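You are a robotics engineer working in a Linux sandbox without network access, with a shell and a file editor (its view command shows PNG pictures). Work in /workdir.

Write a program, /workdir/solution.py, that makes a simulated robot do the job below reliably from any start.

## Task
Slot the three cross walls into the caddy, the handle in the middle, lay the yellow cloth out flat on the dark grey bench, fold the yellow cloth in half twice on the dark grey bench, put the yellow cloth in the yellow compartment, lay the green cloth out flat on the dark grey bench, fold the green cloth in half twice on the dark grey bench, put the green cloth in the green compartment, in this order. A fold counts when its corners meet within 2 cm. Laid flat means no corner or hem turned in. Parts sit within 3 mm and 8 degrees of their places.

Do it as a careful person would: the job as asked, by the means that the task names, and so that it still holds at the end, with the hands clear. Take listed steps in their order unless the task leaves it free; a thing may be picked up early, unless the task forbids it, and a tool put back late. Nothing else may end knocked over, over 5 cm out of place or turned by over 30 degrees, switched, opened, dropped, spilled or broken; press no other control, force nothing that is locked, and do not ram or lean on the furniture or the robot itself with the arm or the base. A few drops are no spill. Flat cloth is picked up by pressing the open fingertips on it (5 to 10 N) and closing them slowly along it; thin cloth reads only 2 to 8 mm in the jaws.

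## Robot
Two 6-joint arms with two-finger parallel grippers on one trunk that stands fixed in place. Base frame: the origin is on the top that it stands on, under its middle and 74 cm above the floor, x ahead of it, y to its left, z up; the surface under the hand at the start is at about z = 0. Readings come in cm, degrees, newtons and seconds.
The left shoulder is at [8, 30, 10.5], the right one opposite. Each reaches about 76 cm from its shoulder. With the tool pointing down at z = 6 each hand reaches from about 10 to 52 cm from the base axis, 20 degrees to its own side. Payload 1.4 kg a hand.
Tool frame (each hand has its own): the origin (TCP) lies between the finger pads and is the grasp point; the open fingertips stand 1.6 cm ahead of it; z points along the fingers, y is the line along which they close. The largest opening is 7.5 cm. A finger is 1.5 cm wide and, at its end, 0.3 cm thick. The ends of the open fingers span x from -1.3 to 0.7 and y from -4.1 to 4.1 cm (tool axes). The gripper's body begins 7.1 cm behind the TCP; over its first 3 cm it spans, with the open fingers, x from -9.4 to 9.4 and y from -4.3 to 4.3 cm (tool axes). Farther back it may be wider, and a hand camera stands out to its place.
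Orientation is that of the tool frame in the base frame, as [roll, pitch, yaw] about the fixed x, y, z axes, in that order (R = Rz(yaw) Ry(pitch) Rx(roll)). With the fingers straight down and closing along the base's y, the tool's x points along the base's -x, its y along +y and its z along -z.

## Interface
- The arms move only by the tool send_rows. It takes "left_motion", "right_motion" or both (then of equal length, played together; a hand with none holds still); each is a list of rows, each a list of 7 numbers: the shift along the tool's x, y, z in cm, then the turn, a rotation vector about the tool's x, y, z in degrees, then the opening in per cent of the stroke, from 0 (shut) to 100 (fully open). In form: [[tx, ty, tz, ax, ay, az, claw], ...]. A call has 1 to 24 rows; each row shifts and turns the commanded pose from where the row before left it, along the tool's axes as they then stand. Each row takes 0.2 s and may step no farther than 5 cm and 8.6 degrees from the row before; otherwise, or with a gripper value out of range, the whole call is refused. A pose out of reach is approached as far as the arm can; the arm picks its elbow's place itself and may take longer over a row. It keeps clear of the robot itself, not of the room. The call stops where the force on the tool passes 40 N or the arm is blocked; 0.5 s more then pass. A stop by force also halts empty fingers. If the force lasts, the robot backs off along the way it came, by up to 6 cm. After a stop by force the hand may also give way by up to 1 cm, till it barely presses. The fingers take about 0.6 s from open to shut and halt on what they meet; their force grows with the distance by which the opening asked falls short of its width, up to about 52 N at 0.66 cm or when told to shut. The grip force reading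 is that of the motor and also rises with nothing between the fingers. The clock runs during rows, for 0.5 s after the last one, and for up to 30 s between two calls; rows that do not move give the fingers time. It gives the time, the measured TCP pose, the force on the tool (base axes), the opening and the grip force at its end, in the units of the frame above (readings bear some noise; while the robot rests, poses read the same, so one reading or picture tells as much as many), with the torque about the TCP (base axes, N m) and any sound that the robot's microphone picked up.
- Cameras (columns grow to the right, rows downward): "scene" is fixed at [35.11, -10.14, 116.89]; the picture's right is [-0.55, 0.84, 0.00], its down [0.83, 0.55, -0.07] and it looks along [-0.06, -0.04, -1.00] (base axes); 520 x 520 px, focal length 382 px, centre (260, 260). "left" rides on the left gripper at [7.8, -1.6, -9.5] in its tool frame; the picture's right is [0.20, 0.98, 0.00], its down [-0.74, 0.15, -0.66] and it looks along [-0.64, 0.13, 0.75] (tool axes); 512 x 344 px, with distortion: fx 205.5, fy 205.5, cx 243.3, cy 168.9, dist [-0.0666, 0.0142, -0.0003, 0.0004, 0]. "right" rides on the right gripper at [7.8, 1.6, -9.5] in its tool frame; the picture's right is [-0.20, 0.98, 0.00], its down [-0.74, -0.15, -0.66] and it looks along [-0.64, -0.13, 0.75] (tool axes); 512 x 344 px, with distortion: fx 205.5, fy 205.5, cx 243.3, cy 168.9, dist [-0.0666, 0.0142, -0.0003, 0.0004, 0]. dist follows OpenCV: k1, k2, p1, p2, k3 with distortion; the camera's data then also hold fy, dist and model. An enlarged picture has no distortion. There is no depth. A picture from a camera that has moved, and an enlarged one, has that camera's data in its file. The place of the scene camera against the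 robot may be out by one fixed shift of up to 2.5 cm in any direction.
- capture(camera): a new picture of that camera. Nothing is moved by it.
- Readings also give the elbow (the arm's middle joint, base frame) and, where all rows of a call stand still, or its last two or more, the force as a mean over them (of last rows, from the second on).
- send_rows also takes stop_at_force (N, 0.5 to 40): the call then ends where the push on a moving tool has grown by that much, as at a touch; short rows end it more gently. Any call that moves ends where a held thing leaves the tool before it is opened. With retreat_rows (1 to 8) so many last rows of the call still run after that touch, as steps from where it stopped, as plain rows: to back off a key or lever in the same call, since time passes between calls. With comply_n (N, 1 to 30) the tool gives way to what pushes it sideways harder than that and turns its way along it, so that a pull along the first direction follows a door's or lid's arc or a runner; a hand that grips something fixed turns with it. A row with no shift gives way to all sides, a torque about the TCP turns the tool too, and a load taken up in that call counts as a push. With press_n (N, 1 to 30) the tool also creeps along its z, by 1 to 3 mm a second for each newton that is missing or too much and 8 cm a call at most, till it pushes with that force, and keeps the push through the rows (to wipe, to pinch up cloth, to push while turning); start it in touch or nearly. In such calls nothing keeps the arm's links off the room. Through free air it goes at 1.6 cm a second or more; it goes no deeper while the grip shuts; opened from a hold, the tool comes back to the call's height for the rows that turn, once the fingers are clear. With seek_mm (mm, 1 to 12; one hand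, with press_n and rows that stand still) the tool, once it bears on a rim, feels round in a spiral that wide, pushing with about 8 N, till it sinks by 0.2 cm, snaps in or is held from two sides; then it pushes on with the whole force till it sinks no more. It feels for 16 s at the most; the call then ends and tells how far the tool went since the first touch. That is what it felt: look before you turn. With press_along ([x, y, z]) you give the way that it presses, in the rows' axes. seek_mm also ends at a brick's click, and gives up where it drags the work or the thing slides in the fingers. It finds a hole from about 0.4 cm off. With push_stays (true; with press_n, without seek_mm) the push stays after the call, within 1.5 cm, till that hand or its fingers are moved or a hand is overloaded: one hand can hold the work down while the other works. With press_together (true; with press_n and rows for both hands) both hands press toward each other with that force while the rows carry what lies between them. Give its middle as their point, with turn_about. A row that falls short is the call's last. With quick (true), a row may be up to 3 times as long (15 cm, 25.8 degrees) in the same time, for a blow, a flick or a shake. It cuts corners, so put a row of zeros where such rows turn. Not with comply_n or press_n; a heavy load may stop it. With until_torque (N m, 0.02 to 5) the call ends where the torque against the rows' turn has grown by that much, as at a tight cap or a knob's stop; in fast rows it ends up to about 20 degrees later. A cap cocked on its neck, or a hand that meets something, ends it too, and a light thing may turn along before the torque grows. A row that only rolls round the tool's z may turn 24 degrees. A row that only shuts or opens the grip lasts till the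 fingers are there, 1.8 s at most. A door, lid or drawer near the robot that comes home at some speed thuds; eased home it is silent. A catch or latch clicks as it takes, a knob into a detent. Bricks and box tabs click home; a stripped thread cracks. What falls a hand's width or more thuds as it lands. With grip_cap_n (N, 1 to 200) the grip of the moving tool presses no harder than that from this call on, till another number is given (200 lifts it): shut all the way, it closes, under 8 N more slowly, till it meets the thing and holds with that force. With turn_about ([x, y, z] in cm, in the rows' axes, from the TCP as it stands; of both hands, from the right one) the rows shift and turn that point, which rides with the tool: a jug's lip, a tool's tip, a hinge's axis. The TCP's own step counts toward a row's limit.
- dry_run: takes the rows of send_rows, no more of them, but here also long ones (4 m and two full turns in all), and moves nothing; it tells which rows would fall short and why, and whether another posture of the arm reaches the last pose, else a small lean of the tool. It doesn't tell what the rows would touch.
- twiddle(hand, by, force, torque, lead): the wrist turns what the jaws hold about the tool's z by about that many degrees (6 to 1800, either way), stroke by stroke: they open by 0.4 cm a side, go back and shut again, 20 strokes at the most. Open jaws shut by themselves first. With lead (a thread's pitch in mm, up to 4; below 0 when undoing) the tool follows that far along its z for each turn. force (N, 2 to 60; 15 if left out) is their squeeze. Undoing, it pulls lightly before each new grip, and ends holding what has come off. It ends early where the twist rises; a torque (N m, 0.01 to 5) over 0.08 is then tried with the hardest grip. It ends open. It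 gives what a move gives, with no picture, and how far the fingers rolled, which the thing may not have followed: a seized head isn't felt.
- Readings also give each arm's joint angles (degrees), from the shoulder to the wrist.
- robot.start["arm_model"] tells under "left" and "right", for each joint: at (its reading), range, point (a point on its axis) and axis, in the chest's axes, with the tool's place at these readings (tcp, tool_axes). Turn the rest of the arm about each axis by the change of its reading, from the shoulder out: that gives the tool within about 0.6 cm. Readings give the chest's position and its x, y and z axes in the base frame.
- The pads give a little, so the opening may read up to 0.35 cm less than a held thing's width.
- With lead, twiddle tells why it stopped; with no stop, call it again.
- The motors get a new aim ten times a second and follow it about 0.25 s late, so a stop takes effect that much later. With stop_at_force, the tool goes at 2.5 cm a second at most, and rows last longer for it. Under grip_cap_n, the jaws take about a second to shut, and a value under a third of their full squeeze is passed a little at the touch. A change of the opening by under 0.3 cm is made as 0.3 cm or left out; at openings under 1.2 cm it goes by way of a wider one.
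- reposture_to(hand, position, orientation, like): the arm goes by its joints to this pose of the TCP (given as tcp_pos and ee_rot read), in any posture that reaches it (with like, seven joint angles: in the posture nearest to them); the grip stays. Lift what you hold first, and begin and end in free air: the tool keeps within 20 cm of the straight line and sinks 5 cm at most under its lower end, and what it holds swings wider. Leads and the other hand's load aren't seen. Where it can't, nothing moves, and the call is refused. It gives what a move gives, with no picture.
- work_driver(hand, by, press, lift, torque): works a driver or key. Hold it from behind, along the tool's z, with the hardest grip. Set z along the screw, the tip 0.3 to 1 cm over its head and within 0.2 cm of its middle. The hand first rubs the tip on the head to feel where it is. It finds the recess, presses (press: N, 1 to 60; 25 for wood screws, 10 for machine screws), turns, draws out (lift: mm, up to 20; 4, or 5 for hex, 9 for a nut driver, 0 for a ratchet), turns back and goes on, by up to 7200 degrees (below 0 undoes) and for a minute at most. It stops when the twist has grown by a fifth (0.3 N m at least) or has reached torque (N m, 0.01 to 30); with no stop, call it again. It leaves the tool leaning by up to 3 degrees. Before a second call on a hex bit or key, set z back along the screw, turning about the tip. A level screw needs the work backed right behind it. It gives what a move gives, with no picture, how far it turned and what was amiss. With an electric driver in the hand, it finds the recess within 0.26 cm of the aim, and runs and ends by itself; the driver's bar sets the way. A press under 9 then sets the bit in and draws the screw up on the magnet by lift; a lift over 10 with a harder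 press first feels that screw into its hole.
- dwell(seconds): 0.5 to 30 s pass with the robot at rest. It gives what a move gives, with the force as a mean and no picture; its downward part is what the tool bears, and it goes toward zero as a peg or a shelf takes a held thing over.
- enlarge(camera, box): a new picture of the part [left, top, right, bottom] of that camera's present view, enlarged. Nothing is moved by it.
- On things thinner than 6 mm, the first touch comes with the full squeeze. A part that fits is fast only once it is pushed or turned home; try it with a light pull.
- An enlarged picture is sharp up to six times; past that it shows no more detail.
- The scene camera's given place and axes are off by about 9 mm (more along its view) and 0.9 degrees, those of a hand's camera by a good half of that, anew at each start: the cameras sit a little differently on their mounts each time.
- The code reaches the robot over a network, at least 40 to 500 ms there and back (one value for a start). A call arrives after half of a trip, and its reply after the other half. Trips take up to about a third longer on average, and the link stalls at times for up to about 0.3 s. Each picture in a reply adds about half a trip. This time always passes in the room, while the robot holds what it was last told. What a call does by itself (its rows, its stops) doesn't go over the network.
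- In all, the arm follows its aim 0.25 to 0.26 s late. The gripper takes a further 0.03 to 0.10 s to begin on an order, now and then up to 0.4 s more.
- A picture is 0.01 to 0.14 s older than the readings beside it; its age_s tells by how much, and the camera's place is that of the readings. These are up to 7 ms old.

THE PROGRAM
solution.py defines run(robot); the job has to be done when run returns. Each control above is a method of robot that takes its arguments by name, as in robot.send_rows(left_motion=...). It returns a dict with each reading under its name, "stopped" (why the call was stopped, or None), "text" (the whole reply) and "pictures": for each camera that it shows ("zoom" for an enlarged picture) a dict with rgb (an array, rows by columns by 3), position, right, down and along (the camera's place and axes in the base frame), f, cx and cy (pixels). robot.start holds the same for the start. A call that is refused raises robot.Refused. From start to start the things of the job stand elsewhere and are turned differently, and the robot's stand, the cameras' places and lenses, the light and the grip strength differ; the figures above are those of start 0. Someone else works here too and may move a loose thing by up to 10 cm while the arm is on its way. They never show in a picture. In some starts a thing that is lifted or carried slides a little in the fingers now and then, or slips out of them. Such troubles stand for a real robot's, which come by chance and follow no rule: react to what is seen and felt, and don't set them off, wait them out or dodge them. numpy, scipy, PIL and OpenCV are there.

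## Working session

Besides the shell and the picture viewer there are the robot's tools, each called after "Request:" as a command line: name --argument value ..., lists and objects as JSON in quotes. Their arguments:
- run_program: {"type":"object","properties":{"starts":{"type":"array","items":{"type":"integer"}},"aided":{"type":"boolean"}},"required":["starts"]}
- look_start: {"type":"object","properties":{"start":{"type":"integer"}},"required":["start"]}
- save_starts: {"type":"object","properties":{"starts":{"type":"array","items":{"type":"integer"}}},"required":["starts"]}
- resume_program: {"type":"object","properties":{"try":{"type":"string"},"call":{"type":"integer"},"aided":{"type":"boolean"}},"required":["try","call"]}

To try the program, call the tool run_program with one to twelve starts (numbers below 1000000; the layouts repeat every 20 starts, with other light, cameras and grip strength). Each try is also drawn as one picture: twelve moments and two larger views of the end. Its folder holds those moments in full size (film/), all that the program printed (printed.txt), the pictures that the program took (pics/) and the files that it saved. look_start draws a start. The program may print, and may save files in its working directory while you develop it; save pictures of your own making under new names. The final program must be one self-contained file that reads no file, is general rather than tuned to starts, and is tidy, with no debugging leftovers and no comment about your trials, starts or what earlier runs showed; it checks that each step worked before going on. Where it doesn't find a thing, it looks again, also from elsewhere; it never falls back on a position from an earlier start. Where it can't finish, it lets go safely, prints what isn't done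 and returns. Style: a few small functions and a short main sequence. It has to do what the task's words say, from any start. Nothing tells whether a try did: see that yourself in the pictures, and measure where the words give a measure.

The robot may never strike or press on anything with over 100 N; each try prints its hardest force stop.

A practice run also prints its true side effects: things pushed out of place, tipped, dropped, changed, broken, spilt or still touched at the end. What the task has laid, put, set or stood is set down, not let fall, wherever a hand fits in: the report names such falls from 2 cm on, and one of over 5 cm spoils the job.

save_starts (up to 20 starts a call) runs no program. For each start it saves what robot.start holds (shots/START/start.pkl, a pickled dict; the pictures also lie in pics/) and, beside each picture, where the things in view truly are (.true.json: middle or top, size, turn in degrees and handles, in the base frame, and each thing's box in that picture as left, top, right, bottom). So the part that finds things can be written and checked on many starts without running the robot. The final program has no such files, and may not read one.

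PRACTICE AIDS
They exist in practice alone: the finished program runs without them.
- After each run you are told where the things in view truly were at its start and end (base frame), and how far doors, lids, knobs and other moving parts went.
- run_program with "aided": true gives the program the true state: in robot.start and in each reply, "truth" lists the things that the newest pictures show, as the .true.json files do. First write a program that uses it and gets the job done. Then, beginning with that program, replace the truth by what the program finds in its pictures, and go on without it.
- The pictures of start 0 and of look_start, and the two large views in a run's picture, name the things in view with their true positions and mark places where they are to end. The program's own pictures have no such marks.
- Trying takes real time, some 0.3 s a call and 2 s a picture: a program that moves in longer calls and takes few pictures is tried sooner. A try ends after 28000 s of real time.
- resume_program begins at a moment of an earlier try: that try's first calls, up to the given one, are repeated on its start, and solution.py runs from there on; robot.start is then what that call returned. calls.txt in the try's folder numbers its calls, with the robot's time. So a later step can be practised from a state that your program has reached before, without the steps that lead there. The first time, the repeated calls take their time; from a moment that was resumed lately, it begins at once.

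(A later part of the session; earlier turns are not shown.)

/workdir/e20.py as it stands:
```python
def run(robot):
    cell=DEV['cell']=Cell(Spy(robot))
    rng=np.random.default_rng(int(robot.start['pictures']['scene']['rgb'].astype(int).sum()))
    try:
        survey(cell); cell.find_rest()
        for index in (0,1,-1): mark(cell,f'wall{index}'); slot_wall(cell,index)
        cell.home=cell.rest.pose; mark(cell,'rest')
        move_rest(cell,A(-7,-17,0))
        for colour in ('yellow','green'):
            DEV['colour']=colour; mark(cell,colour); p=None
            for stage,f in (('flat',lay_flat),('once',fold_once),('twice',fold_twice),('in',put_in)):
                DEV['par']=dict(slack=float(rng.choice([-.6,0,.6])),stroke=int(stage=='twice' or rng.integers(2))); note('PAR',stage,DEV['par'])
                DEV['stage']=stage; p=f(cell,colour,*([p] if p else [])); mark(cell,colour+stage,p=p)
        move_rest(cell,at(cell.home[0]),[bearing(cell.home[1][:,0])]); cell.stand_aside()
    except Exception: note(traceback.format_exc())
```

```bash
cd /workdir && cat src/c_view.py src/d_fit.py src/e_calibrate.py
```

```text
# ---------------------------------------------------------------- cameras


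class View(Placed):
    """A picture and its camera."""

    def __init__(self, picture):
        self.rgb = np.ascontiguousarray(picture['rgb'], np.uint8)
        self.origin = np.array(picture['position'], float)
        self.axes = Rotation.from_matrix(np.column_stack([picture[k] for k in ('right', 'down', 'along')])).as_matrix()
        self.focal = np.array([picture['f'], picture.get('fy', picture['f'])], float)
        self.centre = np.array([picture['cx'], picture['cy']], float) - .5
        self.lens = np.array(picture.get('dist', np.zeros(5)), float)
        self.size = np.array(self.rgb.shape[1::-1])

    def bend(self, q):
        """Lens distortion of normalised picture points."""
        k1, k2, p1, p2, k3 = self.lens
        x, y = q[..., 0], q[..., 1]
        r = np.minimum(x * x + y * y, 4)
        return np.stack([x * k + 2 * p1 * x * y + p2 * (r + 2 * x * x), y * k + p1 * (r + 2 * y * y) + 2 * p2 * x * y], -1)

    def pixels(self, points):
        local = (np.asarray(points) - self.origin) @ self.axes
        return self.centre + self.focal * self.bend(local[..., :2] / np.maximum(local[..., 2:], 1e-3))

    def rays(self, pixels):
        goal = q = (np.asarray(pixels) - self.centre) / self.focal
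        for _ in range(12):
            q = q + goal - self.bend(q)
        return np.concatenate([q, np.ones_like(q[..., :1])], -1) @ self.axes.T

    def ground(self, pixels, z=0.):
        rays = self.rays(pixels)
        return self.origin + rays * (z - self.origin[2]) / rays[..., 2:]

    def holds(self, pixels, border=1):
        return ((pixels >= border) & (pixels <= self.size - 1 - border)).all(-1)

    def sample(self, points, image=None):
        """The colours (or the values of `image`) seen at a two-dimensional array of points."""
        pixels = np.clip(self.pixels(points), -9, 9999).astype(np.float32)
        return cv2.remap(self.rgb if image is None else image, pixels[..., 0], pixels[..., 1], cv2.INTER_LINEAR)


def true_eye(arm):
    """The hand's camera as it truly sits on the tool."""
    return arm.eye.carried(ORIGIN, (arm.error[9:12], turn(arm.error[12:])))


def reading_of(arm, view):
    """What the arm read when its camera took this picture."""
    return carried(ORIGIN, arm.eye.pose, view.pose)


def mounted(arm, view):
    """A hand camera's picture, with the camera where it truly was."""
    return view.placed(*true_eye(arm).carried(ORIGIN, arm.true(reading_of(arm, view))).pose)


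def capture(robot, camera):
    return View(robot.capture(camera=camera)['pictures'][camera])


def enlarge(robot, camera, view, points):
    """A new picture of the part of `view` that holds the points."""
    pixels = view.pixels(points).reshape(-1, 2)
    half = np.clip((np.ptp(pixels, axis=0) / view.size).max() / 2, 1 / 12, 1 / 2) * view.size
    middle = np.clip((pixels.min(0) + pixels.max(0)) / 2, half, view.size - half)
    box = [int(round(v)) for v in (*(middle - half), *(middle + half))]
    return View(robot.enlarge(camera=camera, box=box)['pictures']['zoom'])


def look(arm, points=None):
    """A new picture from the hand, enlarged round the points."""
    if points is None:
        return mounted(arm, capture(arm.robot, arm.name))
    eye = true_eye(arm).carried(ORIGIN, arm.pose)
    return enlarge(arm.robot, arm.name, eye, points).carried(arm.eye.carried(ORIGIN, arm.reading).pose, eye.pose)


def viewpoint(arm, points, merit, leans=(10, 25, 40), clear=0.):
    """A pose on the arm's own side from which its camera shows the points, along a line of sight of high `merit`."""
    middle, found = points.mean(0), []
    for radius, angle, height in itertools.product(range(20, 51, 5), range(-110, 111, 10), (11, 18)):
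        tip = at(arm.base + radius * heading(angle), height)
        if tip[1] * arm.side < 11 or dist(tip, (0, 0)) < 22 or min(dist(tip, p) for p in points) < clear:
            continue
        for lean, skew in itertools.product(leans, (-50, -25, 0, 25, 50)):
            pose = tip, tool(bearing(middle - tip) + skew, lean)
            view = arm.eye.carried(ORIGIN, pose)
            pixels, way = view.pixels(points), middle - view.origin
            shown = view.holds(pixels, 10) & (pixels[:, 1] < np.clip(abs(pixels[:, 0] - view.centre[0]) + 90, 125, 230))
            if dist(view.origin, arm.base) > 13:
                found.append((shown.mean() + merit(unit(way)) - np.linalg.norm(way) / 100, len(found), pose))
    return next(pose for _, _, pose in sorted(found, reverse=True) if arm.margin(*pose) > 6)


# ---------------------------------------------------------------- finding the plywood parts

BENCH, WOOD, LIT_WOOD, CUT, YELLOW, GREEN, HIDDEN = range(7)
COLOURS = np.array([[120, 117, 125], [140, 110, 55], [220, 180, 105], [62, 44, 38], [220, 178, 50], [85, 145, 85], [0, 0, 0.]])
CONTRAST = np.array([[.25, .25, .25], [1, -1, 0], [.5, .5, -1]]).T
PITCH = 18.8
SEEN = .17  # the share of its edges that a picture must show of a thing


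class Body(Placed):
    """A thing made of boxes (x, y and z range, and what its x, y and z faces show)."""

    def __init__(self, boxes):
        self.boxes, (self.origin, self.axes) = boxes, ORIGIN
        spans = np.sort(np.array([box[:3] for box in boxes], float))
        self.low, self.high, self.faces = spans[..., 0], spans[..., 1], np.array([box[3] for box in boxes])

    def point(self, *local):
        return self.origin + self.axes @ np.array(local, float)

    def corners(self):
        return np.array([self.point(*p) for p in itertools.product(*zip(self.low.min(0), self.high.max(0)))])

    def gap(self, point):
        local = (point - self.origin) @ self.axes
        return np.linalg.norm(local - np.clip(local, self.low, self.high), axis=1).min()

    def cast(self, origin, rays):
        """How far each ray goes to this body, and what it meets there."""
        start, rays = (origin - self.origin) @ self.axes, (rays @ self.axes)[:, None] + 1e-9
        a, b = (self.low - start) / rays, (self.high - start) / rays
        near = np.minimum(a, b)
        depth = np.where((near.max(-1) < np.maximum(a, b).min(-1)) & (near.max(-1) > 0), near.max(-1), np.inf)
        box, each = depth.argmin(1), np.arange(len(depth))
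        return depth[each, box], self.faces[box, near[each, box].argmax(-1)]

    def edges(self, step):
        """Points along all box edges, and the edges' directions."""
        points, ways = [], []
        for low, high in zip(self.low, self.high):
            for k in range(3):
                count = int(round((high[k] - low[k]) / step))
                spans = [(low[i], high[i]) if high[i] - low[i] > .05 else (high[i],) for i in range(3)]
                spans[k] = low[k] + (np.arange(count) + .5) / max(count, 1) * (high[k] - low[k])
                grid = np.stack(np.meshgrid(*spans), -1).reshape(-1, 3)
                points.append(grid)
                ways.append(np.tile(np.eye(3)[k], (len(grid), 1)))
        return self.origin + np.concatenate(points) @ self.axes.T, np.concatenate(ways) @ self.axes.T


UPRIGHT = (CUT, WOOD, CUT)
CADDY = Body([((-20.2, 20.2), (-9.2, 9.2), (0, .5), (CUT, WOOD, LIT_WOOD)),
              ((.35, 18.5), (-9.1, 9.1), (.5, .52), (YELLOW,) * 3), ((-18.5, -.35), (-9.1, 9.1), (.5, .52), (GREEN,) * 3)]
             + [(x, (side * 9.2, side * 9.7), z, UPRIGHT) for side in (-1, 1)
                for x, z in [((-20.2, 20.2), (0, 1.5))] + [((end * a, end * b), (1.5, 4)) for end in (-1, 1)
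                                                           for a, b in ((.3, PITCH - .3), (PITCH + .3, 20.2))]])
END_WALL = Body([((-9.1, 9.1), (-.25, .25), (0, 1), UPRIGHT), ((-10.1, 10.1), (-.25, .25), (1, 3.5), UPRIGHT)])
HANDLE_WALL = Body(END_WALL.boxes + [((-3.45, 3.45), (-.25, .25), (5.3, 6.2), (HIDDEN, WOOD, CUT)),
                                     ((-4.2, 4.2), (-.25, .25), (3.5, 4.4), (HIDDEN, WOOD, CUT))]
                   + [((side * 2.6, side * 3.7), (-.25, .25), (4.4, 5.3), (HIDDEN, WOOD, HIDDEN)) for side in (-1, 1)])
REST = Body([((-5.6, 5.6), (-4.3, 4.3), (0, .5), (CUT, CUT, WOOD))]
            + [((side * 4, side * 5.6), (-4.3, 4.3), (.5, 1.5), (WOOD, WOOD, WOOD)) for side in (-1, 1)])
PLACES = {-3.2: END_WALL, 0: HANDLE_WALL, 3.2: END_WALL}


def rest_with(places):
    """The rest with walls standing at these places across it."""
    return Body(REST.boxes + [(x, np.add(y, place), np.add(z, .5), faces)
                              for place in places for x, y, z, faces in PLACES[place].boxes])


def hand_of(arm):
    """The gripper, as something that hides what is behind it."""
    half = arm.width / 2
    return Body([((back, .9), (side * (half - .1), side * (half + thick)), z, (HIDDEN,) * 3) for side in (-1, 1)
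                 for back, thick, z in ((-1.5, .9, (-2, .2)), (-2.2, 1.5, (-4.5, -2)), (-4, 2.6, (-9, -4.5)))]
                + [((-4.5, 1.5), (-5.5, 5.5), (-20, -8.5), (HIDDEN,) * 3)]).placed(*arm.pose)


def outline(view, body, others, step):
    """The edge points of `body` that show: points, pixels, normals in the picture and the change of colour there."""
    points, ways = body.edges(step)
    pixels = view.pixels(points)
    along = view.pixels(points + .05 * ways) - pixels
    normals = along[:, ::-1] * [1, -1] / (np.linalg.norm(along, axis=1, keepdims=True) + 1e-9)
    depth = (points - view.origin) @ view.axes[:, 2]
    keep = view.holds(pixels, 3) & (depth > 2)
    points, pixels, normals, depth = points[keep], pixels[keep], normals[keep], depth[keep]
    seen, near = [], []
    for side in (-.3, .3):
        rays = view.rays(pixels + side * normals)
        ranges, faces = np.array([b.cast(view.origin, rays) for b in (body, *others)]).transpose(1, 0, 2)
        near.append(ranges.min(0))
        seen.append(np.where(np.isinf(near[-1]), BENCH, faces[ranges.argmin(0), np.arange(len(rays))]).astype(int))
    keep = (seen[0] != seen[1]) & (np.maximum(*seen) < HIDDEN) & (abs(np.minimum(*near) - depth) < .25)
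    before, after = COLOURS[seen[0][keep]], COLOURS[seen[1][keep]]
    change = (after - before) @ CONTRAST / (before + after).mean(1, keepdims=True) * 2
    return points[keep], pixels[keep], normals[keep], change


def edge_strength(view, pixels, normals, change, offsets, blur):
    """How well the picture shows each expected edge at each offset along its normal."""
    image = view.rgb.astype(np.float32)
    spots = (pixels[:, None] + offsets[:, None] * normals[:, None]).astype(np.float32)
    profiles = cv2.remap(cv2.GaussianBlur(image, (0, 0), .5), spots[..., 0], spots[..., 1], cv2.INTER_CUBIC,
                         borderMode=cv2.BORDER_REPLICATE)
    spacing = offsets[1] - offsets[0]
    light = ndimage.gaussian_filter1d(profiles.mean(-1), 6 * blur / spacing, axis=1) + 10
    slope = ndimage.gaussian_filter1d(profiles, blur / spacing, axis=1, order=1) @ CONTRAST / (light[..., None] * spacing)
    size = np.linalg.norm(change, axis=1)
    match = np.einsum('nlk,nk->nl', slope, change / size[:, None])
    match -= .5 * np.sqrt(np.maximum((slope ** 2).sum(-1) - match ** 2, 0))
    return np.tanh(np.maximum(match, 0) * 2.5 * (blur + 1) / size[:, None])


def freedoms(pivot, shifts=(), turns=()):
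    """Ways in which a body may be off, one usual error each: rows of (turn in radians, shift of the base's origin)."""
    return np.array([np.r_[0, 0, 0, shift] for shift in shifts]
                    + [np.r_[np.radians(t), np.cross(pivot, np.radians(t))] for t in turns])


def fit(view, body, ways, others=(), step=.6):
    """Move `body` in the given ways till its edges lie on those in the picture; gives it and the share found."""
    rng, amounts, spread = np.random.default_rng(0), np.zeros(len(ways)), np.eye(len(ways))
    for blur in (5, 2.5, 1.2, .8, .8):
        points, pixels, normals, change = outline(view, body, others, step * (2 if blur > 2 else 1))
        if len(points) < 12:
            return body, 0.
        motion = np.cross(ways[:, None, :3], points) + ways[:, None, 3:]
        slopes = ((view.pixels(points + .01 * motion) - pixels) * normals).sum(-1) / .01
        offsets = np.arange(-24, 24.1) * blur / 2
        strength, each = edge_strength(view, pixels, normals, change, offsets, blur), np.arange(len(points))
        move = np.zeros(len(ways))
        if blur > 1:
            wide = ndimage.gaussian_filter1d(strength, 1.5, axis=1)
            wide[:, [0, -1]] = 0
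            spread = np.linalg.inv(np.eye(len(ways)) / 2 + slopes @ slopes.T / len(points) / (6 * blur) ** 2)
            for _ in range(10):
                tries = rng.multivariate_normal(move, spread, 500)
                score = wide[each, np.clip(np.rint(tries @ slopes * 2 / blur) + 24, 0, 48).astype(int)].mean(1)
                elite = tries[np.argsort(-score + .003 * ((tries + amounts) ** 2).sum(1))[:40]]
                move, spread = elite.mean(0), .8 * np.cov(elite.T) + .2 * spread
        for width in (2 * blur, 1.3 * blur, blur):
            pull = strength ** 3 * np.exp(-.5 * ((offsets - (move @ slopes)[:, None]) / (2 * width)) ** 2)
            peak = np.clip(pull.argmax(1), 3, 45)[:, None] + np.arange(-3, 4)
            mass = strength[each[:, None], peak] ** 4 + 1e-12
            found = (mass * offsets[peak]).sum(1) / mass.sum(1)
            weight = np.minimum(strength[each, peak[:, 3]] * 2, 1) ** 2 / (1 + ((found - move @ slopes) / width) ** 2) ** 2
            information = (slopes * weight) @ slopes.T / (2 * blur ** 2)
            move = np.linalg.solve(information + np.eye(len(ways)), (slopes * weight) @ found / (2 * blur ** 2) - amounts)
        amounts += move
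        twist = move @ ways
        rotation, middle = Rotation.from_rotvec(twist[:3]).as_matrix(), points.mean(0)
        body = body.placed(middle + np.cross(twist[:3], middle) + twist[3:] + rotation @ (body.origin - middle),
                           rotation @ body.axes)
    return body, float(weight.mean())


def on_bench(body, shift, turn_by, rise=0., tilt=0.):
    """The ways in which a thing that stands on the bench may seem to be off."""
    return freedoms(body.origin, np.diag([shift, shift, rise]), np.diag([tilt, tilt, turn_by]))


def upright(body):
    return body.placed(at(body.origin), turn(bearing(body.axes[:, 0]) * UP))


def tints(view):
    """How yellow, how green and how brown each pixel is, from 0 to 1."""
    r, g, b = cv2.GaussianBlur(view.rgb.astype(np.float32), (0, 0), .7).transpose(2, 0, 1)
    warm, green = (np.minimum(r, g) - b) / (np.maximum(r, g) + 20), (g - np.maximum(r, b)) / (g + 20)
    return {'yellow': np.clip((warm - .2) / .12, 0, 1) * (r > .92 * g) * (g > .68 * r),
            'green': np.clip((green - .06) / .08, 0, 1),
            'brown': np.clip(((r - b) / (r + 20) - .1) / .1, 0, 1) * (r > g)}


def ground_grid(low, high, cell, z=0.):
    x, y = np.meshgrid(np.arange(low[0], high[0], cell), np.arange(low[1], high[1], cell), indexing='ij')
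    return np.stack([x, y, np.full_like(x, z)], -1)


def within(local, half_x, half_y, middle_x=0.):
    return 1. * (abs(local[..., 0] - middle_x) < half_x) * (abs(local[..., 1]) < half_y)


def best_match(grid, maps, pattern, reach, angles):
    """The place, turn and score at which `pattern` (a weight for each map, from a thing's own x and y) fits best."""
    cell = grid[1, 0, 0] - grid[0, 0, 0]
    reach = round(reach / cell) * cell
    around, found = ground_grid((-reach, -reach), (reach + cell / 2,) * 2, cell), []
    for angle in angles:
        weights = pattern(around @ turn(angle * UP))
        score = sum(cv2.filter2D(np.float32(m), -1, np.float32(w), borderType=cv2.BORDER_CONSTANT) for m, w in zip(maps, weights))
        spot = np.unravel_index(score.argmax(), score.shape)
        found.append((score[spot] / np.maximum(weights, 0).sum(), angle, spot))
    score, angle, spot = max(found)
    return at(grid[spot]), angle, score


def spot_caddy(view):
    """The caddy's rough place, from its two coloured floors."""
    def pattern(local):
        ring = within(local, 25, 14.5) - within(local, 21.5, 11)
        return [within(local, 9, 9, side * PITCH / 2) - ring for side in (1, -1)]

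    grid, tint = ground_grid((-15, -45), (65, 45), 1, .5), tints(view)
    place, angle, score = best_match(grid, [view.sample(grid, tint[c]) for c in ('yellow', 'green')], pattern, 29, range(0, 360, 6))
    return CADDY.placed(place, turn(angle * UP)) if score > .4 else None


def spot_rest(view, caddy, walls):
    """The rest, in which walls stand at these places, or None."""
    def pattern(local):
        def footprint(extra):
            return np.max([within(local, 5.6 + extra, 4.3 + extra)]
                          + [within(local - y * Y, 10.1 + extra, .7 + extra) for y in walls], 0)
        return [footprint(0) - .7 * (footprint(4) - footprint(1.5))]

    grid, tint = ground_grid((-15, -60), (60, 15), .5, 1.5), tints(view)
    cloth = ndimage.binary_dilation(ndimage.binary_opening(view.sample(grid, tint['yellow']) > .5, np.ones((19, 19))), iterations=12)
    brown = view.sample(grid, tint['brown']) * ~cloth * (1 - within((grid - caddy.origin) @ caddy.axes, 21, 10.5))
    for _ in range(4):
        place, angle, _ = best_match(grid, [brown], pattern, 17, range(-90, 90, 5))
        rest = rest_with(walls).placed(place, turn(angle * UP))
        rest, share = fit(view, rest, on_bench(rest, 1, 5), [caddy])
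        if share > SEEN:
            return rest
        brown *= np.linalg.norm(grid - place, axis=-1) > 9
    return None


# ---------------------------------------------------------------- measuring the robot's own errors

FINGER_ENDS = np.array([[.5, -3.95, 0], [.5, 3.95, 0]])
USUAL_ERROR = np.array([.3, .25, .3, 2.2, 2, 2.5, .8, .8, .25, .5, .35, .5, .35, .35, .35])


def finger_apex(image, guess):
    """The pixel of the dark fingertip that stands up near `guess` in a grey picture, or None."""
    scale, reach = 4, 30
    patch = cv2.warpAffine(image, np.c_[scale * np.eye(2), scale * (reach - guess)], (2 * scale * reach,) * 2, flags=cv2.INTER_CUBIC)
    patch = cv2.GaussianBlur(patch, (0, 0), 2)
    dark, light = np.percentile(patch[-60:], 12), np.percentile(patch[:120], 30)
    for _ in range(2):
        labels, count = ndimage.label(patch < (dark + light) / 2)
        rows, columns = np.nonzero(labels == 1 + np.argmax(np.bincount(labels[-1], minlength=count + 2)[1:]))
        if len(rows) < 500 or rows.min() < 20 or light < 1.2 * dark:
            return None
        top, middle = rows.min(), int(columns[rows < rows.min() + 5].mean())
        light = np.median(patch[top - 16:top - 8, max(middle - 10, 0):middle + 10])
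    apex = np.array([columns[rows < top + 5].mean(), top]) / scale + guess - reach
    return apex if dist(apex, guess) < 24 else None


def fingertips(arm, views):
    """The pixels of the open fingertips; blending the pictures evens out what lies behind them."""
    greys = np.float32([view.rgb.max(-1) for view in (arm.eye, *views)])
    found = [[apex for image in (greys.max(0), greys.mean(0), greys[0]) if (apex := finger_apex(image, guess)) is not None]
             for guess in arm.eye.pixels(FINGER_ENDS)]
    if not all(found):
        raise Lost(f'the {arm.name} camera does not show the fingertips')
    return np.array([np.median(apexes, axis=0) for apexes in found])


class Sighting:
    """Where one hand picture shows the caddy."""

    def __init__(self, arm, view, caddy):
        self.arm, self.view, view = arm, view, mounted(arm, view)
        body, self.share = fit(view, caddy, freedoms(view.origin, 1.8 * np.eye(3), 3 * np.eye(3)), [hand_of(arm)])
        self.seen = carried(body.pose, view.pose, ORIGIN)

    def misfit(self, caddy):
        """How far the picture is from what the arm's errors and the caddy's place predict, in usual errors."""
        pose = self.arm.true(reading_of(self.arm, self.view))
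        tip, axes = carried(pose, carried(self.seen, ORIGIN, mounted(self.arm, self.view).pose), caddy.pose)
        return np.r_[(tip - pose[0]) / .15, turn_of(axes @ pose[1].T) / .3] * (self.share > .25)


def solve_errors(arms, sightings, caddy):
    """Set the arms' errors to those that explain the sightings best; gives the caddy and each sighting's misfit."""
    tips = {arm: fingertips(arm, [s.view for s in sightings if s.arm is arm]) for arm in arms}

    def apply(x):
        for arm, error in zip(arms, x[3:].reshape(len(arms), -1)):
            arm.error = error * USUAL_ERROR
        return caddy.placed(caddy.origin + at(x), turn(x[2] * UP) @ caddy.axes)

    def misfits(x):
        body = apply(x)
        off = np.concatenate([s.misfit(body) for s in sightings]
                             + [np.ravel(true_eye(arm).pixels(FINGER_ENDS) - tips[arm]) / .4 for arm in arms])
        return np.r_[off / (1 + (off / 2) ** 2) ** .25, x[:3] / 5, x[3:]]

    caddy = apply(optimize.least_squares(misfits, np.zeros(3 + 15 * len(arms)), ftol=1e-4).x)
    return caddy, [abs(s.misfit(caddy)).max() if s.share > .25 else np.inf for s in sightings]
```

```bash
cd /workdir && cat src/f_cell.py src/g_walls.py; cat mk.sh lg.sh sh.sh ed.py; cat mockc.py
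```

```text
class Cell:
    """The robot and what it knows of the things on the bench."""

    def __init__(self, robot):
        self.robot = robot
        self.arms = self.left, self.right = Arm(robot, 'left'), Arm(robot, 'right')
        self.scene = self.given = View(robot.start['pictures']['scene'])
        self.caddy = self.rest = self.watched = None  # watched: the caddy as the left camera sees it
        self.waiting, self.slotted = list(PLACES), []  # the walls in the rest and in the caddy

    def overhead(self, points=None):
        """A new picture from the scene camera, enlarged round the points."""
        view = capture(self.robot, 'scene') if points is None else enlarge(self.robot, 'scene', self.scene, points)
        return view.carried(self.given.pose, self.scene.pose)

    def stand_aside(self, right=-65., left=-5., radius=25.):
        """Draw the hands in toward these bearings from their bases."""
        drive({arm: arm.route(*arm.reaching(at(arm.base + radius * heading(angle), 14), (5, 0, 0)), 13)
               for arm, angle in zip(self.arms, (left, right))})

    def slot(self, index):
        """The wall for a slot (-1, 0 or 1) at its place."""
        wall = END_WALL if index else HANDLE_WALL
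        return wall.placed(self.caddy.point(index * PITCH, 0, .5), self.caddy.axes @ turn(90 * UP))

    def screens(self):
        """What may hide a thing from a camera."""
        return [hand_of(arm) for arm in self.arms] + [self.slot(index) for index in self.slotted]

    def locate(self, view, body, others=(), shift=1., turn_by=2.5):
        """The thing on the bench where this picture shows it."""
        found, share = fit(view, body, on_bench(body, shift, turn_by, .25, .4), [*self.screens(), *others])
        note(f'   locate share {share:.2f} moved {found.origin - body.origin} {turn_of(found.axes @ body.axes.T)}')  # dev
        keep(view, [found], self.screens() + list(others))  # dev
        if share < SEEN:
            raise Lost('a part is not where it was')
        return found

    def search(self, what, spot):
        """What `spot` finds in a scene picture, with the arms out of the way here or there."""
        for right, left in ((-65, -5), (-100, 30), (10, -5)):
            self.stand_aside(right, left)
            found = spot(self.overhead())
            if found is not None:
                return found
        raise Trouble(f'{what} was not found')

    def find_caddy(self):
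        rough = self.search('the caddy', spot_caddy)
        self.caddy = upright(self.locate(self.overhead(rough.corners()), rough, turn_by=4))

    def find_rest(self):
        self.rest = self.search('the wall rest', lambda view: spot_rest(view, self.caddy, self.waiting))


def survey(cell):
    """Measure, on the caddy, how far the arms and the cameras are off."""
    for attempt in range(3):
        rough = (attempt == 0 and spot_caddy(cell.scene)) or cell.search('the caddy', spot_caddy)
        rough, _ = fit(cell.overhead() if attempt else cell.scene, rough, on_bench(rough, 1.5, 3, 2, .6))
        seen, share = fit(cell.overhead(rough.corners()), rough, on_bench(rough, .4, 1, 1.5, .6))
        sightings = []
        for toward, lean in ((115, 15), (80, 40), (40, 10)):
            drive({arm: arm.route(*viewpoint(arm, seen.edges(6)[0], lambda way: -abs(wrap(bearing(way) + arm.side * toward)) / 60,
                                             [lean]), 13) for arm in cell.arms})
            sightings += [Sighting(arm, capture(cell.robot, arm.name), upright(seen)) for arm in cell.arms]
        cell.caddy, misfits = solve_errors(cell.arms, sightings, upright(seen))
        note(f'survey share {share:.2f} {A(*[s.share for s in sightings])} misfits {A(*misfits)} caddy {cell.caddy.origin} {turn_of(cell.caddy.axes)[2]:.2f}')  # dev
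        for arm in cell.arms:
            arm.aim = arm.pose
            note(f'   {arm.name} {arm.error}')  # dev
        if share > SEEN and sorted(misfits)[-2] < 4:
            cell.scene = cell.scene.carried(seen.pose, cell.caddy.pose)
            return
    raise Trouble('the cameras do not agree on the caddy')


# ---------------------------------------------------------------- the walls

HOVER, CARRY, WALL_OPENING = 4.6, 10.5, 2.6


def plan_grasp(cell, wall, goal):
    """The cost, the wall's pose, its goal and the hand's pose on it, for the best grasp that suits both; or None."""
    arm, found = cell.right, []
    depth = 3.7 if wall.high[:, 2].max() > 4 else 1.8
    for lean, offset, *flips in itertools.product(range(0, 46, 5), range(2, -7 if depth < 2 else -1, -2), (0, 180), (0, 180)):
        grasp = np.array([offset, 0, depth]), tool(0, lean)
        ends = [(body.origin, body.axes @ turn(flip * UP)) for body, flip in zip((wall, goal), flips)]
        poses = [carried(grasp, ORIGIN, end) for end in ends]
        margin = min(arm.margin(*raised(pose, height)) for pose in poses for height in (0, HOVER + 1))
        lenses = [arm.eye.carried(ORIGIN, pose).origin for pose in poses]
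        room = min(min(dist(lens, arm.base) - 9.8, cell.caddy.gap(lens) - 3) for lens in lenses)
        if margin > 4 and room > 0:
            found.append((lean + abs(offset) + 10 * max(2 - room, 0) + max(22 - margin, 0), *ends, grasp))
    return min(found, key=lambda plan: plan[0], default=None)


def grip(arm, holder, pose, look_at, opening, widths):
    """Close the fingers at `pose` on a part of `holder`, corrected by what `look_at` makes of the hand's picture."""
    arm.move(*arm.route(*raised(pose, HOVER), 12, opening))
    pose = carried(pose, holder.pose, look_at(look(arm)).pose)
    arm.move(*arm.route(*raised(pose, 2.5), 0)[3:], step=2)
    arm.move(pose, step=1.3)
    settle(arm, tries=1)
    log(arm, 'before grip')  # dev
    arm.move((None, None, 0), (None, None, 0), grip=1.5)
    log(arm, 'gripped')  # dev
    if not widths[0] < arm.width < widths[1]:
        raise Lost('the fingers missed')
    return pose


def watch_slot(cell, goal):
    """Bring the left camera to where it sees the slot from the side, and find the caddy in its picture."""
    arm, corners = cell.left, np.r_[goal.corners(), goal.corners() + 7 * UP]
    arm.move(*arm.route(*viewpoint(arm, corners, lambda way: 2 * min(abs(way @ goal.axes[:, 1]), .7), clear=13), 13, 0))
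    cell.watched = cell.caddy
    for points, off in ((None, .6), (np.r_[corners + 5 * X, corners - 5 * X], .15)):
        view = look(arm, points)
        cell.watched, share = fit(view, cell.watched, freedoms(view.origin, off * np.eye(3), 2 * off * np.eye(3)), cell.screens())
        note(f'   watch share {share:.2f} {cell.watched.origin - cell.caddy.origin} {turn_of(cell.watched.axes @ cell.caddy.axes.T)}')  # dev
        keep(view, [cell.watched], cell.screens())  # dev


def sight_wall(cell, wall, caddy, doubt=1.):
    """The wall, which is in or over the caddy, where the left camera shows it along its length and in height."""
    corners = np.r_[wall.corners() + doubt * UP, wall.corners() * [1, 1, 0]]
    view = look(cell.left, np.r_[corners + 4 * X, corners - 4 * X])
    others = [wall.carried(caddy.pose, cell.watched.pose), *cell.screens()]
    fits = [fit(view, cell.watched, on_bench(cell.watched, off, off), others) for off in (.04, .4)]
    cell.watched, caddy_share = fits[fits[1][1] > 1.15 * fits[0][1]]
    keep(view, [cell.watched], others)  # dev
    view = view.carried(cell.watched.pose, caddy.pose)
    along, across, up = wall.axes.T
    ways = freedoms(cell.right.pose[0], [.6 * doubt * along, .03 * across, .4 * doubt * up], [2.5 * doubt * across, .2 * up])
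    found, share = fit(view, wall, ways, [caddy, *cell.screens()])
    note(f'   shares {fits[0][1]:.2f} {fits[1][1]:.2f} {share:.2f} moved {(found.origin - wall.origin) @ wall.axes} {turn_of(wall.axes.T @ found.axes)}')  # dev
    keep(view, [found], [caddy] + cell.screens())  # dev
    if share < SEEN:
        raise Lost('the wall is not to be seen')
    return found


def in_plane(wall, goal):
    """The wall, put in the plane of its slot."""
    tip, axes = carried(wall.pose, goal.pose, ORIGIN)
    return wall.placed(*carried((tip * [1, 0, 1], turn(turn_of(axes) * Y)), ORIGIN, goal.pose))


def offset_of(wall, goal):
    """How far the wall's worse end is from its goal along its length, across it and in height."""
    return np.abs([(wall.point(end, 0, 0) - goal.point(end, 0, 0)) @ goal.axes for end in (-10, 10)]).max(0)


def align_wall(cell, wall, goal):
    """Bring the held wall right over its slot; gives the wall in the hand's axes and the caddy as the hand sees it."""
    arm = cell.right
    for attempt in range(5):
        caddy, pose = cell.locate(look(arm), cell.caddy, [wall.carried(ORIGIN, arm.pose)]), arm.pose
        if attempt < 2:
            wall = sight_wall(cell, wall.carried(ORIGIN, pose), caddy, 2.5 if attempt == 0 else 1).carried(pose, ORIGIN)
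        held, over = wall.carried(ORIGIN, pose), goal.placed(*raised(goal.carried(cell.caddy.pose, caddy.pose).pose, HOVER))
        note(f'  align off {offset_of(held, over)} true {true_wall(cell, goal)}')  # dev
        if attempt and (offset_of(held, over) < (.25, .2, .6)).all():
            break
        arm.move(carried(pose, held.pose, over.pose), step=1.5, spin=3)
        settle(arm, within=.1, tries=2)
    return wall, caddy


def enter_slot(cell, wall, seat, caddy, drift):
    """Lower the held wall, swaying it across the slot's mouth; tells whether both its ends went in."""
    arm, across = cell.right, seat.axes[:, 1]
    tip, axes = carried(ORIGIN, wall.pose, seat.pose)
    arm.move((tip + 2 * UP - drift * across, axes), step=.5)
    log(arm, 'mouth')  # dev
    arm.move(*[(tip + height * UP + (sway - drift) * across,)
               for height, sway in ((1.9, .45), (1.8, -.45), (1.7, .45), (1.6, -.45), (1.3, 0), (.9, 0))], step=.4)
    log(arm, 'half down')  # dev
    if arm.pose[0][2] > tip[2] + 2.1:
        return False
    seen = sight_wall(cell, in_plane(wall.carried(ORIGIN, arm.pose), seat), caddy)
    note(f'  half off {offset_of(seen, seat)} {(seen.origin - seat.origin) @ seat.axes} true {true_wall(cell, seat)}')  # dev
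    return offset_of(seen, seat)[2] < 2.1


def sink_wall(cell, wall, goal, seat):
    """Let the wall sink in its slots; while one end stays up, shift it toward the other. Tells whether it is home."""
    arm = cell.right
    for _ in range(4):
        arm.move((None, None, WALL_OPENING), (), raised(carried(ORIGIN, wall.pose, seat.pose), .4), grip=1)
        caddy = cell.locate(look(arm), cell.caddy, [seat])
        seat = goal.carried(cell.caddy.pose, caddy.pose)
        seen = sight_wall(cell, seat.placed(*raised(seat.pose, .4)), caddy, 1.2)
        back, front = (seen.point(end, 0, 0)[2] - seat.origin[2] for end in (-9, 9))
        note(f'  sunk {back:.2f} {front:.2f} {(seen.origin - seat.origin) @ seat.axes} true {true_wall(cell, seat)}')  # dev
        if max(back, front) < .5:
            return True
        arm.move(raised(carried(ORIGIN, wall.pose, seat.pose), .4))
        arm.move((None, None, 0), (), grip=1.5)
        arm.move((arm.aim[0] + .8 * np.sign(back - front) * seat.axes[:, 0],), (), step=.2)
    return False


def seat_wall(cell, wall, goal):
    """Bring the held wall (given in the hand's axes) home in its slot."""
    arm, drift = cell.right, 0.
    for _ in range(9):
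        wall, caddy = align_wall(cell, wall, goal)
        seat = goal.carried(cell.caddy.pose, caddy.pose)
        if enter_slot(cell, wall, seat, caddy, drift) and sink_wall(cell, wall, goal, seat):
            return
        held = wall.carried(ORIGIN, arm.pose)
        seat = goal.carried(cell.caddy.pose, cell.locate(look(arm), cell.caddy, [held]).pose)
        drift = np.clip(drift + .6 * (held.origin - seat.origin) @ seat.axes[:, 1], -.35, .35)
        note(f'  stuck drift {drift:.2f} true {true_wall(cell, goal)}')  # dev
        tip, axes = carried(ORIGIN, wall.pose, seat.pose)
        arm.move((tip + 2 * UP, axes), (tip + (HOVER + 1) * UP,), step=1)
    raise Trouble('a wall does not go down in its slot')


def choose_wall(cell, index):
    """The place in the rest of a wall for this slot, and the plan for it; an awkward rest is set straight first."""
    for attempt in range(2):
        plans = {place: plan for place in cell.waiting if bool(place) == bool(index)
                 if (plan := plan_grasp(cell, PLACES[place].placed(cell.rest.point(0, place, .5), cell.rest.axes), cell.slot(index)))}
        if plans:
            return min(plans.items(), key=lambda item: item[1][0])
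        if attempt or not index:
            raise Trouble('no grasp suits both the rest and the slot')
        place = at([30, cell.caddy.origin[1] - 25])
        move_rest(cell, place, [angle for angle in range(0, 360, 20)
                                if plan_grasp(cell, END_WALL.placed(place + .5 * UP, turn(angle * UP)), cell.slot(index))])


def slot_wall(cell, index):
    """Take a wall from the rest and put it in this slot."""
    arm = cell.right
    place, (_, start, end, grasp) = choose_wall(cell, index)
    note(f'== slot {index} place {place} grasp {grasp[0]} lean {np.degrees(np.arcsin(grasp[1][0, 2])):.0f}')  # dev
    goal = cell.slot(index).placed(*end)
    pose = grip(arm, cell.rest, carried(grasp, ORIGIN, start), lambda view: cell.locate(view, cell.rest, [cell.caddy]),
                WALL_OPENING, (.25, .7))
    watch_slot(cell, goal)
    cell.waiting.remove(place)
    cell.rest = rest_with(cell.waiting).placed(*cell.rest.pose)
    arm.move(raised(pose, HOVER), step=1.5)
    arm.move(*arm.route(*raised(carried(grasp, ORIGIN, end), HOVER + 3), grasp[0][2] + CARRY), step=2.5, spin=5)
    seat_wall(cell, goal.carried(carried(grasp, ORIGIN, end), ORIGIN), goal)
    arm.move(raised(arm.aim, 6), step=2)
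    cell.slotted.append(index)
    note(f'  released {true_wall(cell, goal)}')  # dev


def move_rest(cell, place, angles=range(0, 360, 15)):
    """Carry the rest, by one of its rails, to this place and one of these angles."""
    arm, rest, found = cell.right, cell.rest, []
    for rail, yaw, lean, goal in itertools.product((-4.8, 4.8), (-90, 90), (0, 10, 20), [turn(a * UP) for a in angles]):
        grasp = np.array([rail, 0, .75]), tool(yaw, lean)
        poses = [carried(grasp, ORIGIN, end) for end in (rest.pose, (place, goal))]
        margin = min(arm.margin(*pose) for pose in poses)
        room = min(min(dist(p, arm.base) + 2, dist(p, (0, 0))) for pose in poses for p in (pose[0], arm.eye.carried(ORIGIN, pose).origin))
        found.append((min(margin, 12) + min(room, 18) - lean / 10 - np.linalg.norm(turn_of(goal @ rest.axes.T)) / 60, len(found), *poses))
    _, _, start, end = max(found)
    note(f'== move rest {start[0]} {arm.attitude(*start)} -> {end[0]} {arm.attitude(*end)}')  # dev
    pose = grip(arm, rest, start, lambda view: cell.locate(view, rest, [cell.caddy]), 3.6, (1.2, 2))
    arm.move(*arm.route(*raised(end, 1), 2.5), step=2, spin=4)
    arm.move(raised(end, -.1), step=.8)
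    arm.move((None, None, 3.6), (None, None, 3.6), raised(end, 6), step=2, grip=1)
    cell.rest = upright(cell.locate(look(arm), rest.carried(start, end), [cell.caddy]))
cd /workdir; cat src/[a-y]_*.py src/z_dev.py $1 > solution.py
# lg.sh RUN STARTS PATTERN [WIDTH]
for s in $2; do echo "--- $s"; grep -v "^  File\|^    [a-z~^]\|^      *[~^]\|Traceback" runs/$1_start$s/log.txt | grep -- "$3" | sed 's/ real=[0-9]*//; s/  */ /g; s/\[ /[/g; s/ \]/]/g' | cut -c1-${4:-200}; done
r=$(ls -d runs/*/ | tail -1); echo $r; grep -v "level\|touch\|^  File\|^    [a-z~^]" $r/log.txt | sed 's/ real=[0-9]*//; s/  */ /g; s/\[ /[/g; s/ \]/]/g; s/array//g' | cut -c1-220; python3 mont.py v/m.png ${1:-4} ${2:-0.7} $r/k*.jpg
def sub(f,a,b,n=1):
    f='/workdir/src/'+f
    s=open(f).read(); assert s.count(a)>=1,(f,a); assert n==0 or s.count(a)==1,(f,a,s.count(a)); open(f,'w').write(s.replace(a,b))
def cut(f,a,b,new):
    "replace from the start of a up to the start of b (b=None: to the end)"
    f='/workdir/src/'+f
    s=open(f).read(); i=s.index(a); j=len(s) if b is None else s.index(b,i+1); open(f,'w').write(s[:i]+new+s[j:])
# whole pipeline offline, with a made-up cloth
import sys,pickle,os,numpy as np
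from mock import Mock
def go(n,show):
    g={}; exec(open('/workdir/solution.py').read(),g); os.chdir('/workdir'); m=Mock(n)
    os.makedirs('/tmp/mock',exist_ok=True); os.chdir('/tmp/mock'); os.system('rm -f *')
    fit0=g['fit']
    g['fit']=lambda v,b,w,o=(),**k: fit0(v,b,w,o,**k) if v.size[0]==v.size[1] else (b,.5)
    g['Arm'].width=property(lambda a: float(a.read('gripper_width')) if a.read('gripper_width')>.25 else type('W',(float,),{'__lt__':lambda s,o:o>.3,'__gt__':lambda s,o:True})(.4))
    g['solve_errors']=lambda arms,s,c:(c,[1]*6)
    S={}
    def see(cell,colour,expected,toward=0.):
        cell.stand_aside(); st=g['DEV']['stage']; k=S[colour,st]=S.get((colour,st),0)+1
        s,off={'flat':((28,28),0),'once':((14,28),-7),'twice':((28,14),0) if k==1 else ((14,14),-7),'in':((14,14),0)}[st]
        if st=='flat': expected=g['fold_place'](cell)
        return g['Patch'](g['ground_grid']((-s[0]/2,-s[1]/2),(s[0]/2,s[1]/2),.2).reshape(-1,3)@g['turn']([0,0,-ANG])+expected+[off,0,0],toward)
    g['see_cloth']=see; g['sight_corner']=lambda cell,v,c,corner,o:corner; g['tr']=lambda *a:None
    if SKIP: g['slot_wall']=lambda cell,i:(cell.slotted.append(i),cell.waiting.pop(),setattr(cell,'rest',g['rest_with'](cell.waiting).placed(*cell.rest.pose)))
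    g['run'](m); L=[l for l in open('log.txt') if l.startswith(('##','== move','Trou','  File')) or 'Error' in l or 'Trouble' in l]; print(n,''.join(L)[-show:])
ANG=float(os.environ.get('ANG',0)); SKIP=int(os.environ.get('SKIP',1))
for n in sys.argv[2:]: go(int(n),int(sys.argv[1]))
```

```bash
cd /workdir && bash mk.sh e20.py && nproc && time (for s in 0 1 2 3 4 5 6 7 8 9 10 11; do python3 mockc.py 130 $s 2>&1 | tail -3 | cut -c1-200; done)
```

```text
2
0 greenin call 225 t=437.6
== move rest [-11.64 -15.76   0.75] [-0.    0.   66.08] -> [ 22.3  -14.16   0.75] [ -0.     0.   -30.38]

1 greenin call 228 t=443.0
== move rest [ -2.84 -19.4    0.75] [-0.    0.   69.84] -> [ 24.07 -17.39   0.75] [ -0.     0.   -31.06]

2 greenin call 229 t=443.8
== move rest [-11.16 -14.6    0.75] [-0.    0.   78.09] -> [ 27.2  -21.75   0.75] [ -0.     0.   -45.99]

3 greenin call 222 t=432.2
== move rest [-11.64 -15.76   0.75] [-0.    0.   66.08] -> [ 21.58 -15.34   0.75] [ -0.     0.   -28.75]

4 ## greenin call 225 t=435.2
== move rest [-11.16 -14.6    0.75] [-0.    0.   78.09] -> [ 26.66 -22.6    0.75] [-0.    0.   72.76]

5 enin call 226 t=442.4
== move rest [-11.64 -15.76   0.75] [-0.    0.   66.08] -> [ 26.81 -22.21   0.75] [  -0.      0.   -106.16]

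6 ## greenin call 226 t=440.8
== move rest [-11.64 -15.76   0.75] [-0.    0.   66.08] -> [ 24.81 -17.37   0.75] [ -0.    0.  -39.7]

7 greenin call 225 t=440.4
== move rest [-11.64 -15.76   0.75] [-0.    0.   66.08] -> [ 20.82 -16.72   0.75] [ -0.     0.   -82.87]

8 ## greenin call 225 t=438.6
== move rest [-11.16 -14.6    0.75] [-0.    0.   78.09] -> [ 25.56 -14.01   0.75] [ -0.    0.  106.2]

9 greenin call 228 t=443.6
== move rest [-11.64 -15.76   0.75] [-0.    0.   66.08] -> [ 19.6  -15.28   0.75] [ -0.     0.   -47.46]

10 greenin call 227 t=441.6
== move rest [-11.64 -15.76   0.75] [-0.    0.   66.08] -> [ 24.75 -19.02   0.75] [ -0.     0.   -53.62]

11 greenin call 225 t=437.2
== move rest [-11.64 -15.76   0.75] [-0.    0.   66.08] -> [ 24.38 -16.76   0.75] [ -0.     0.   -50.83]

real	2m10.557s
user	2m14.440s
sys	0m2.325s
```

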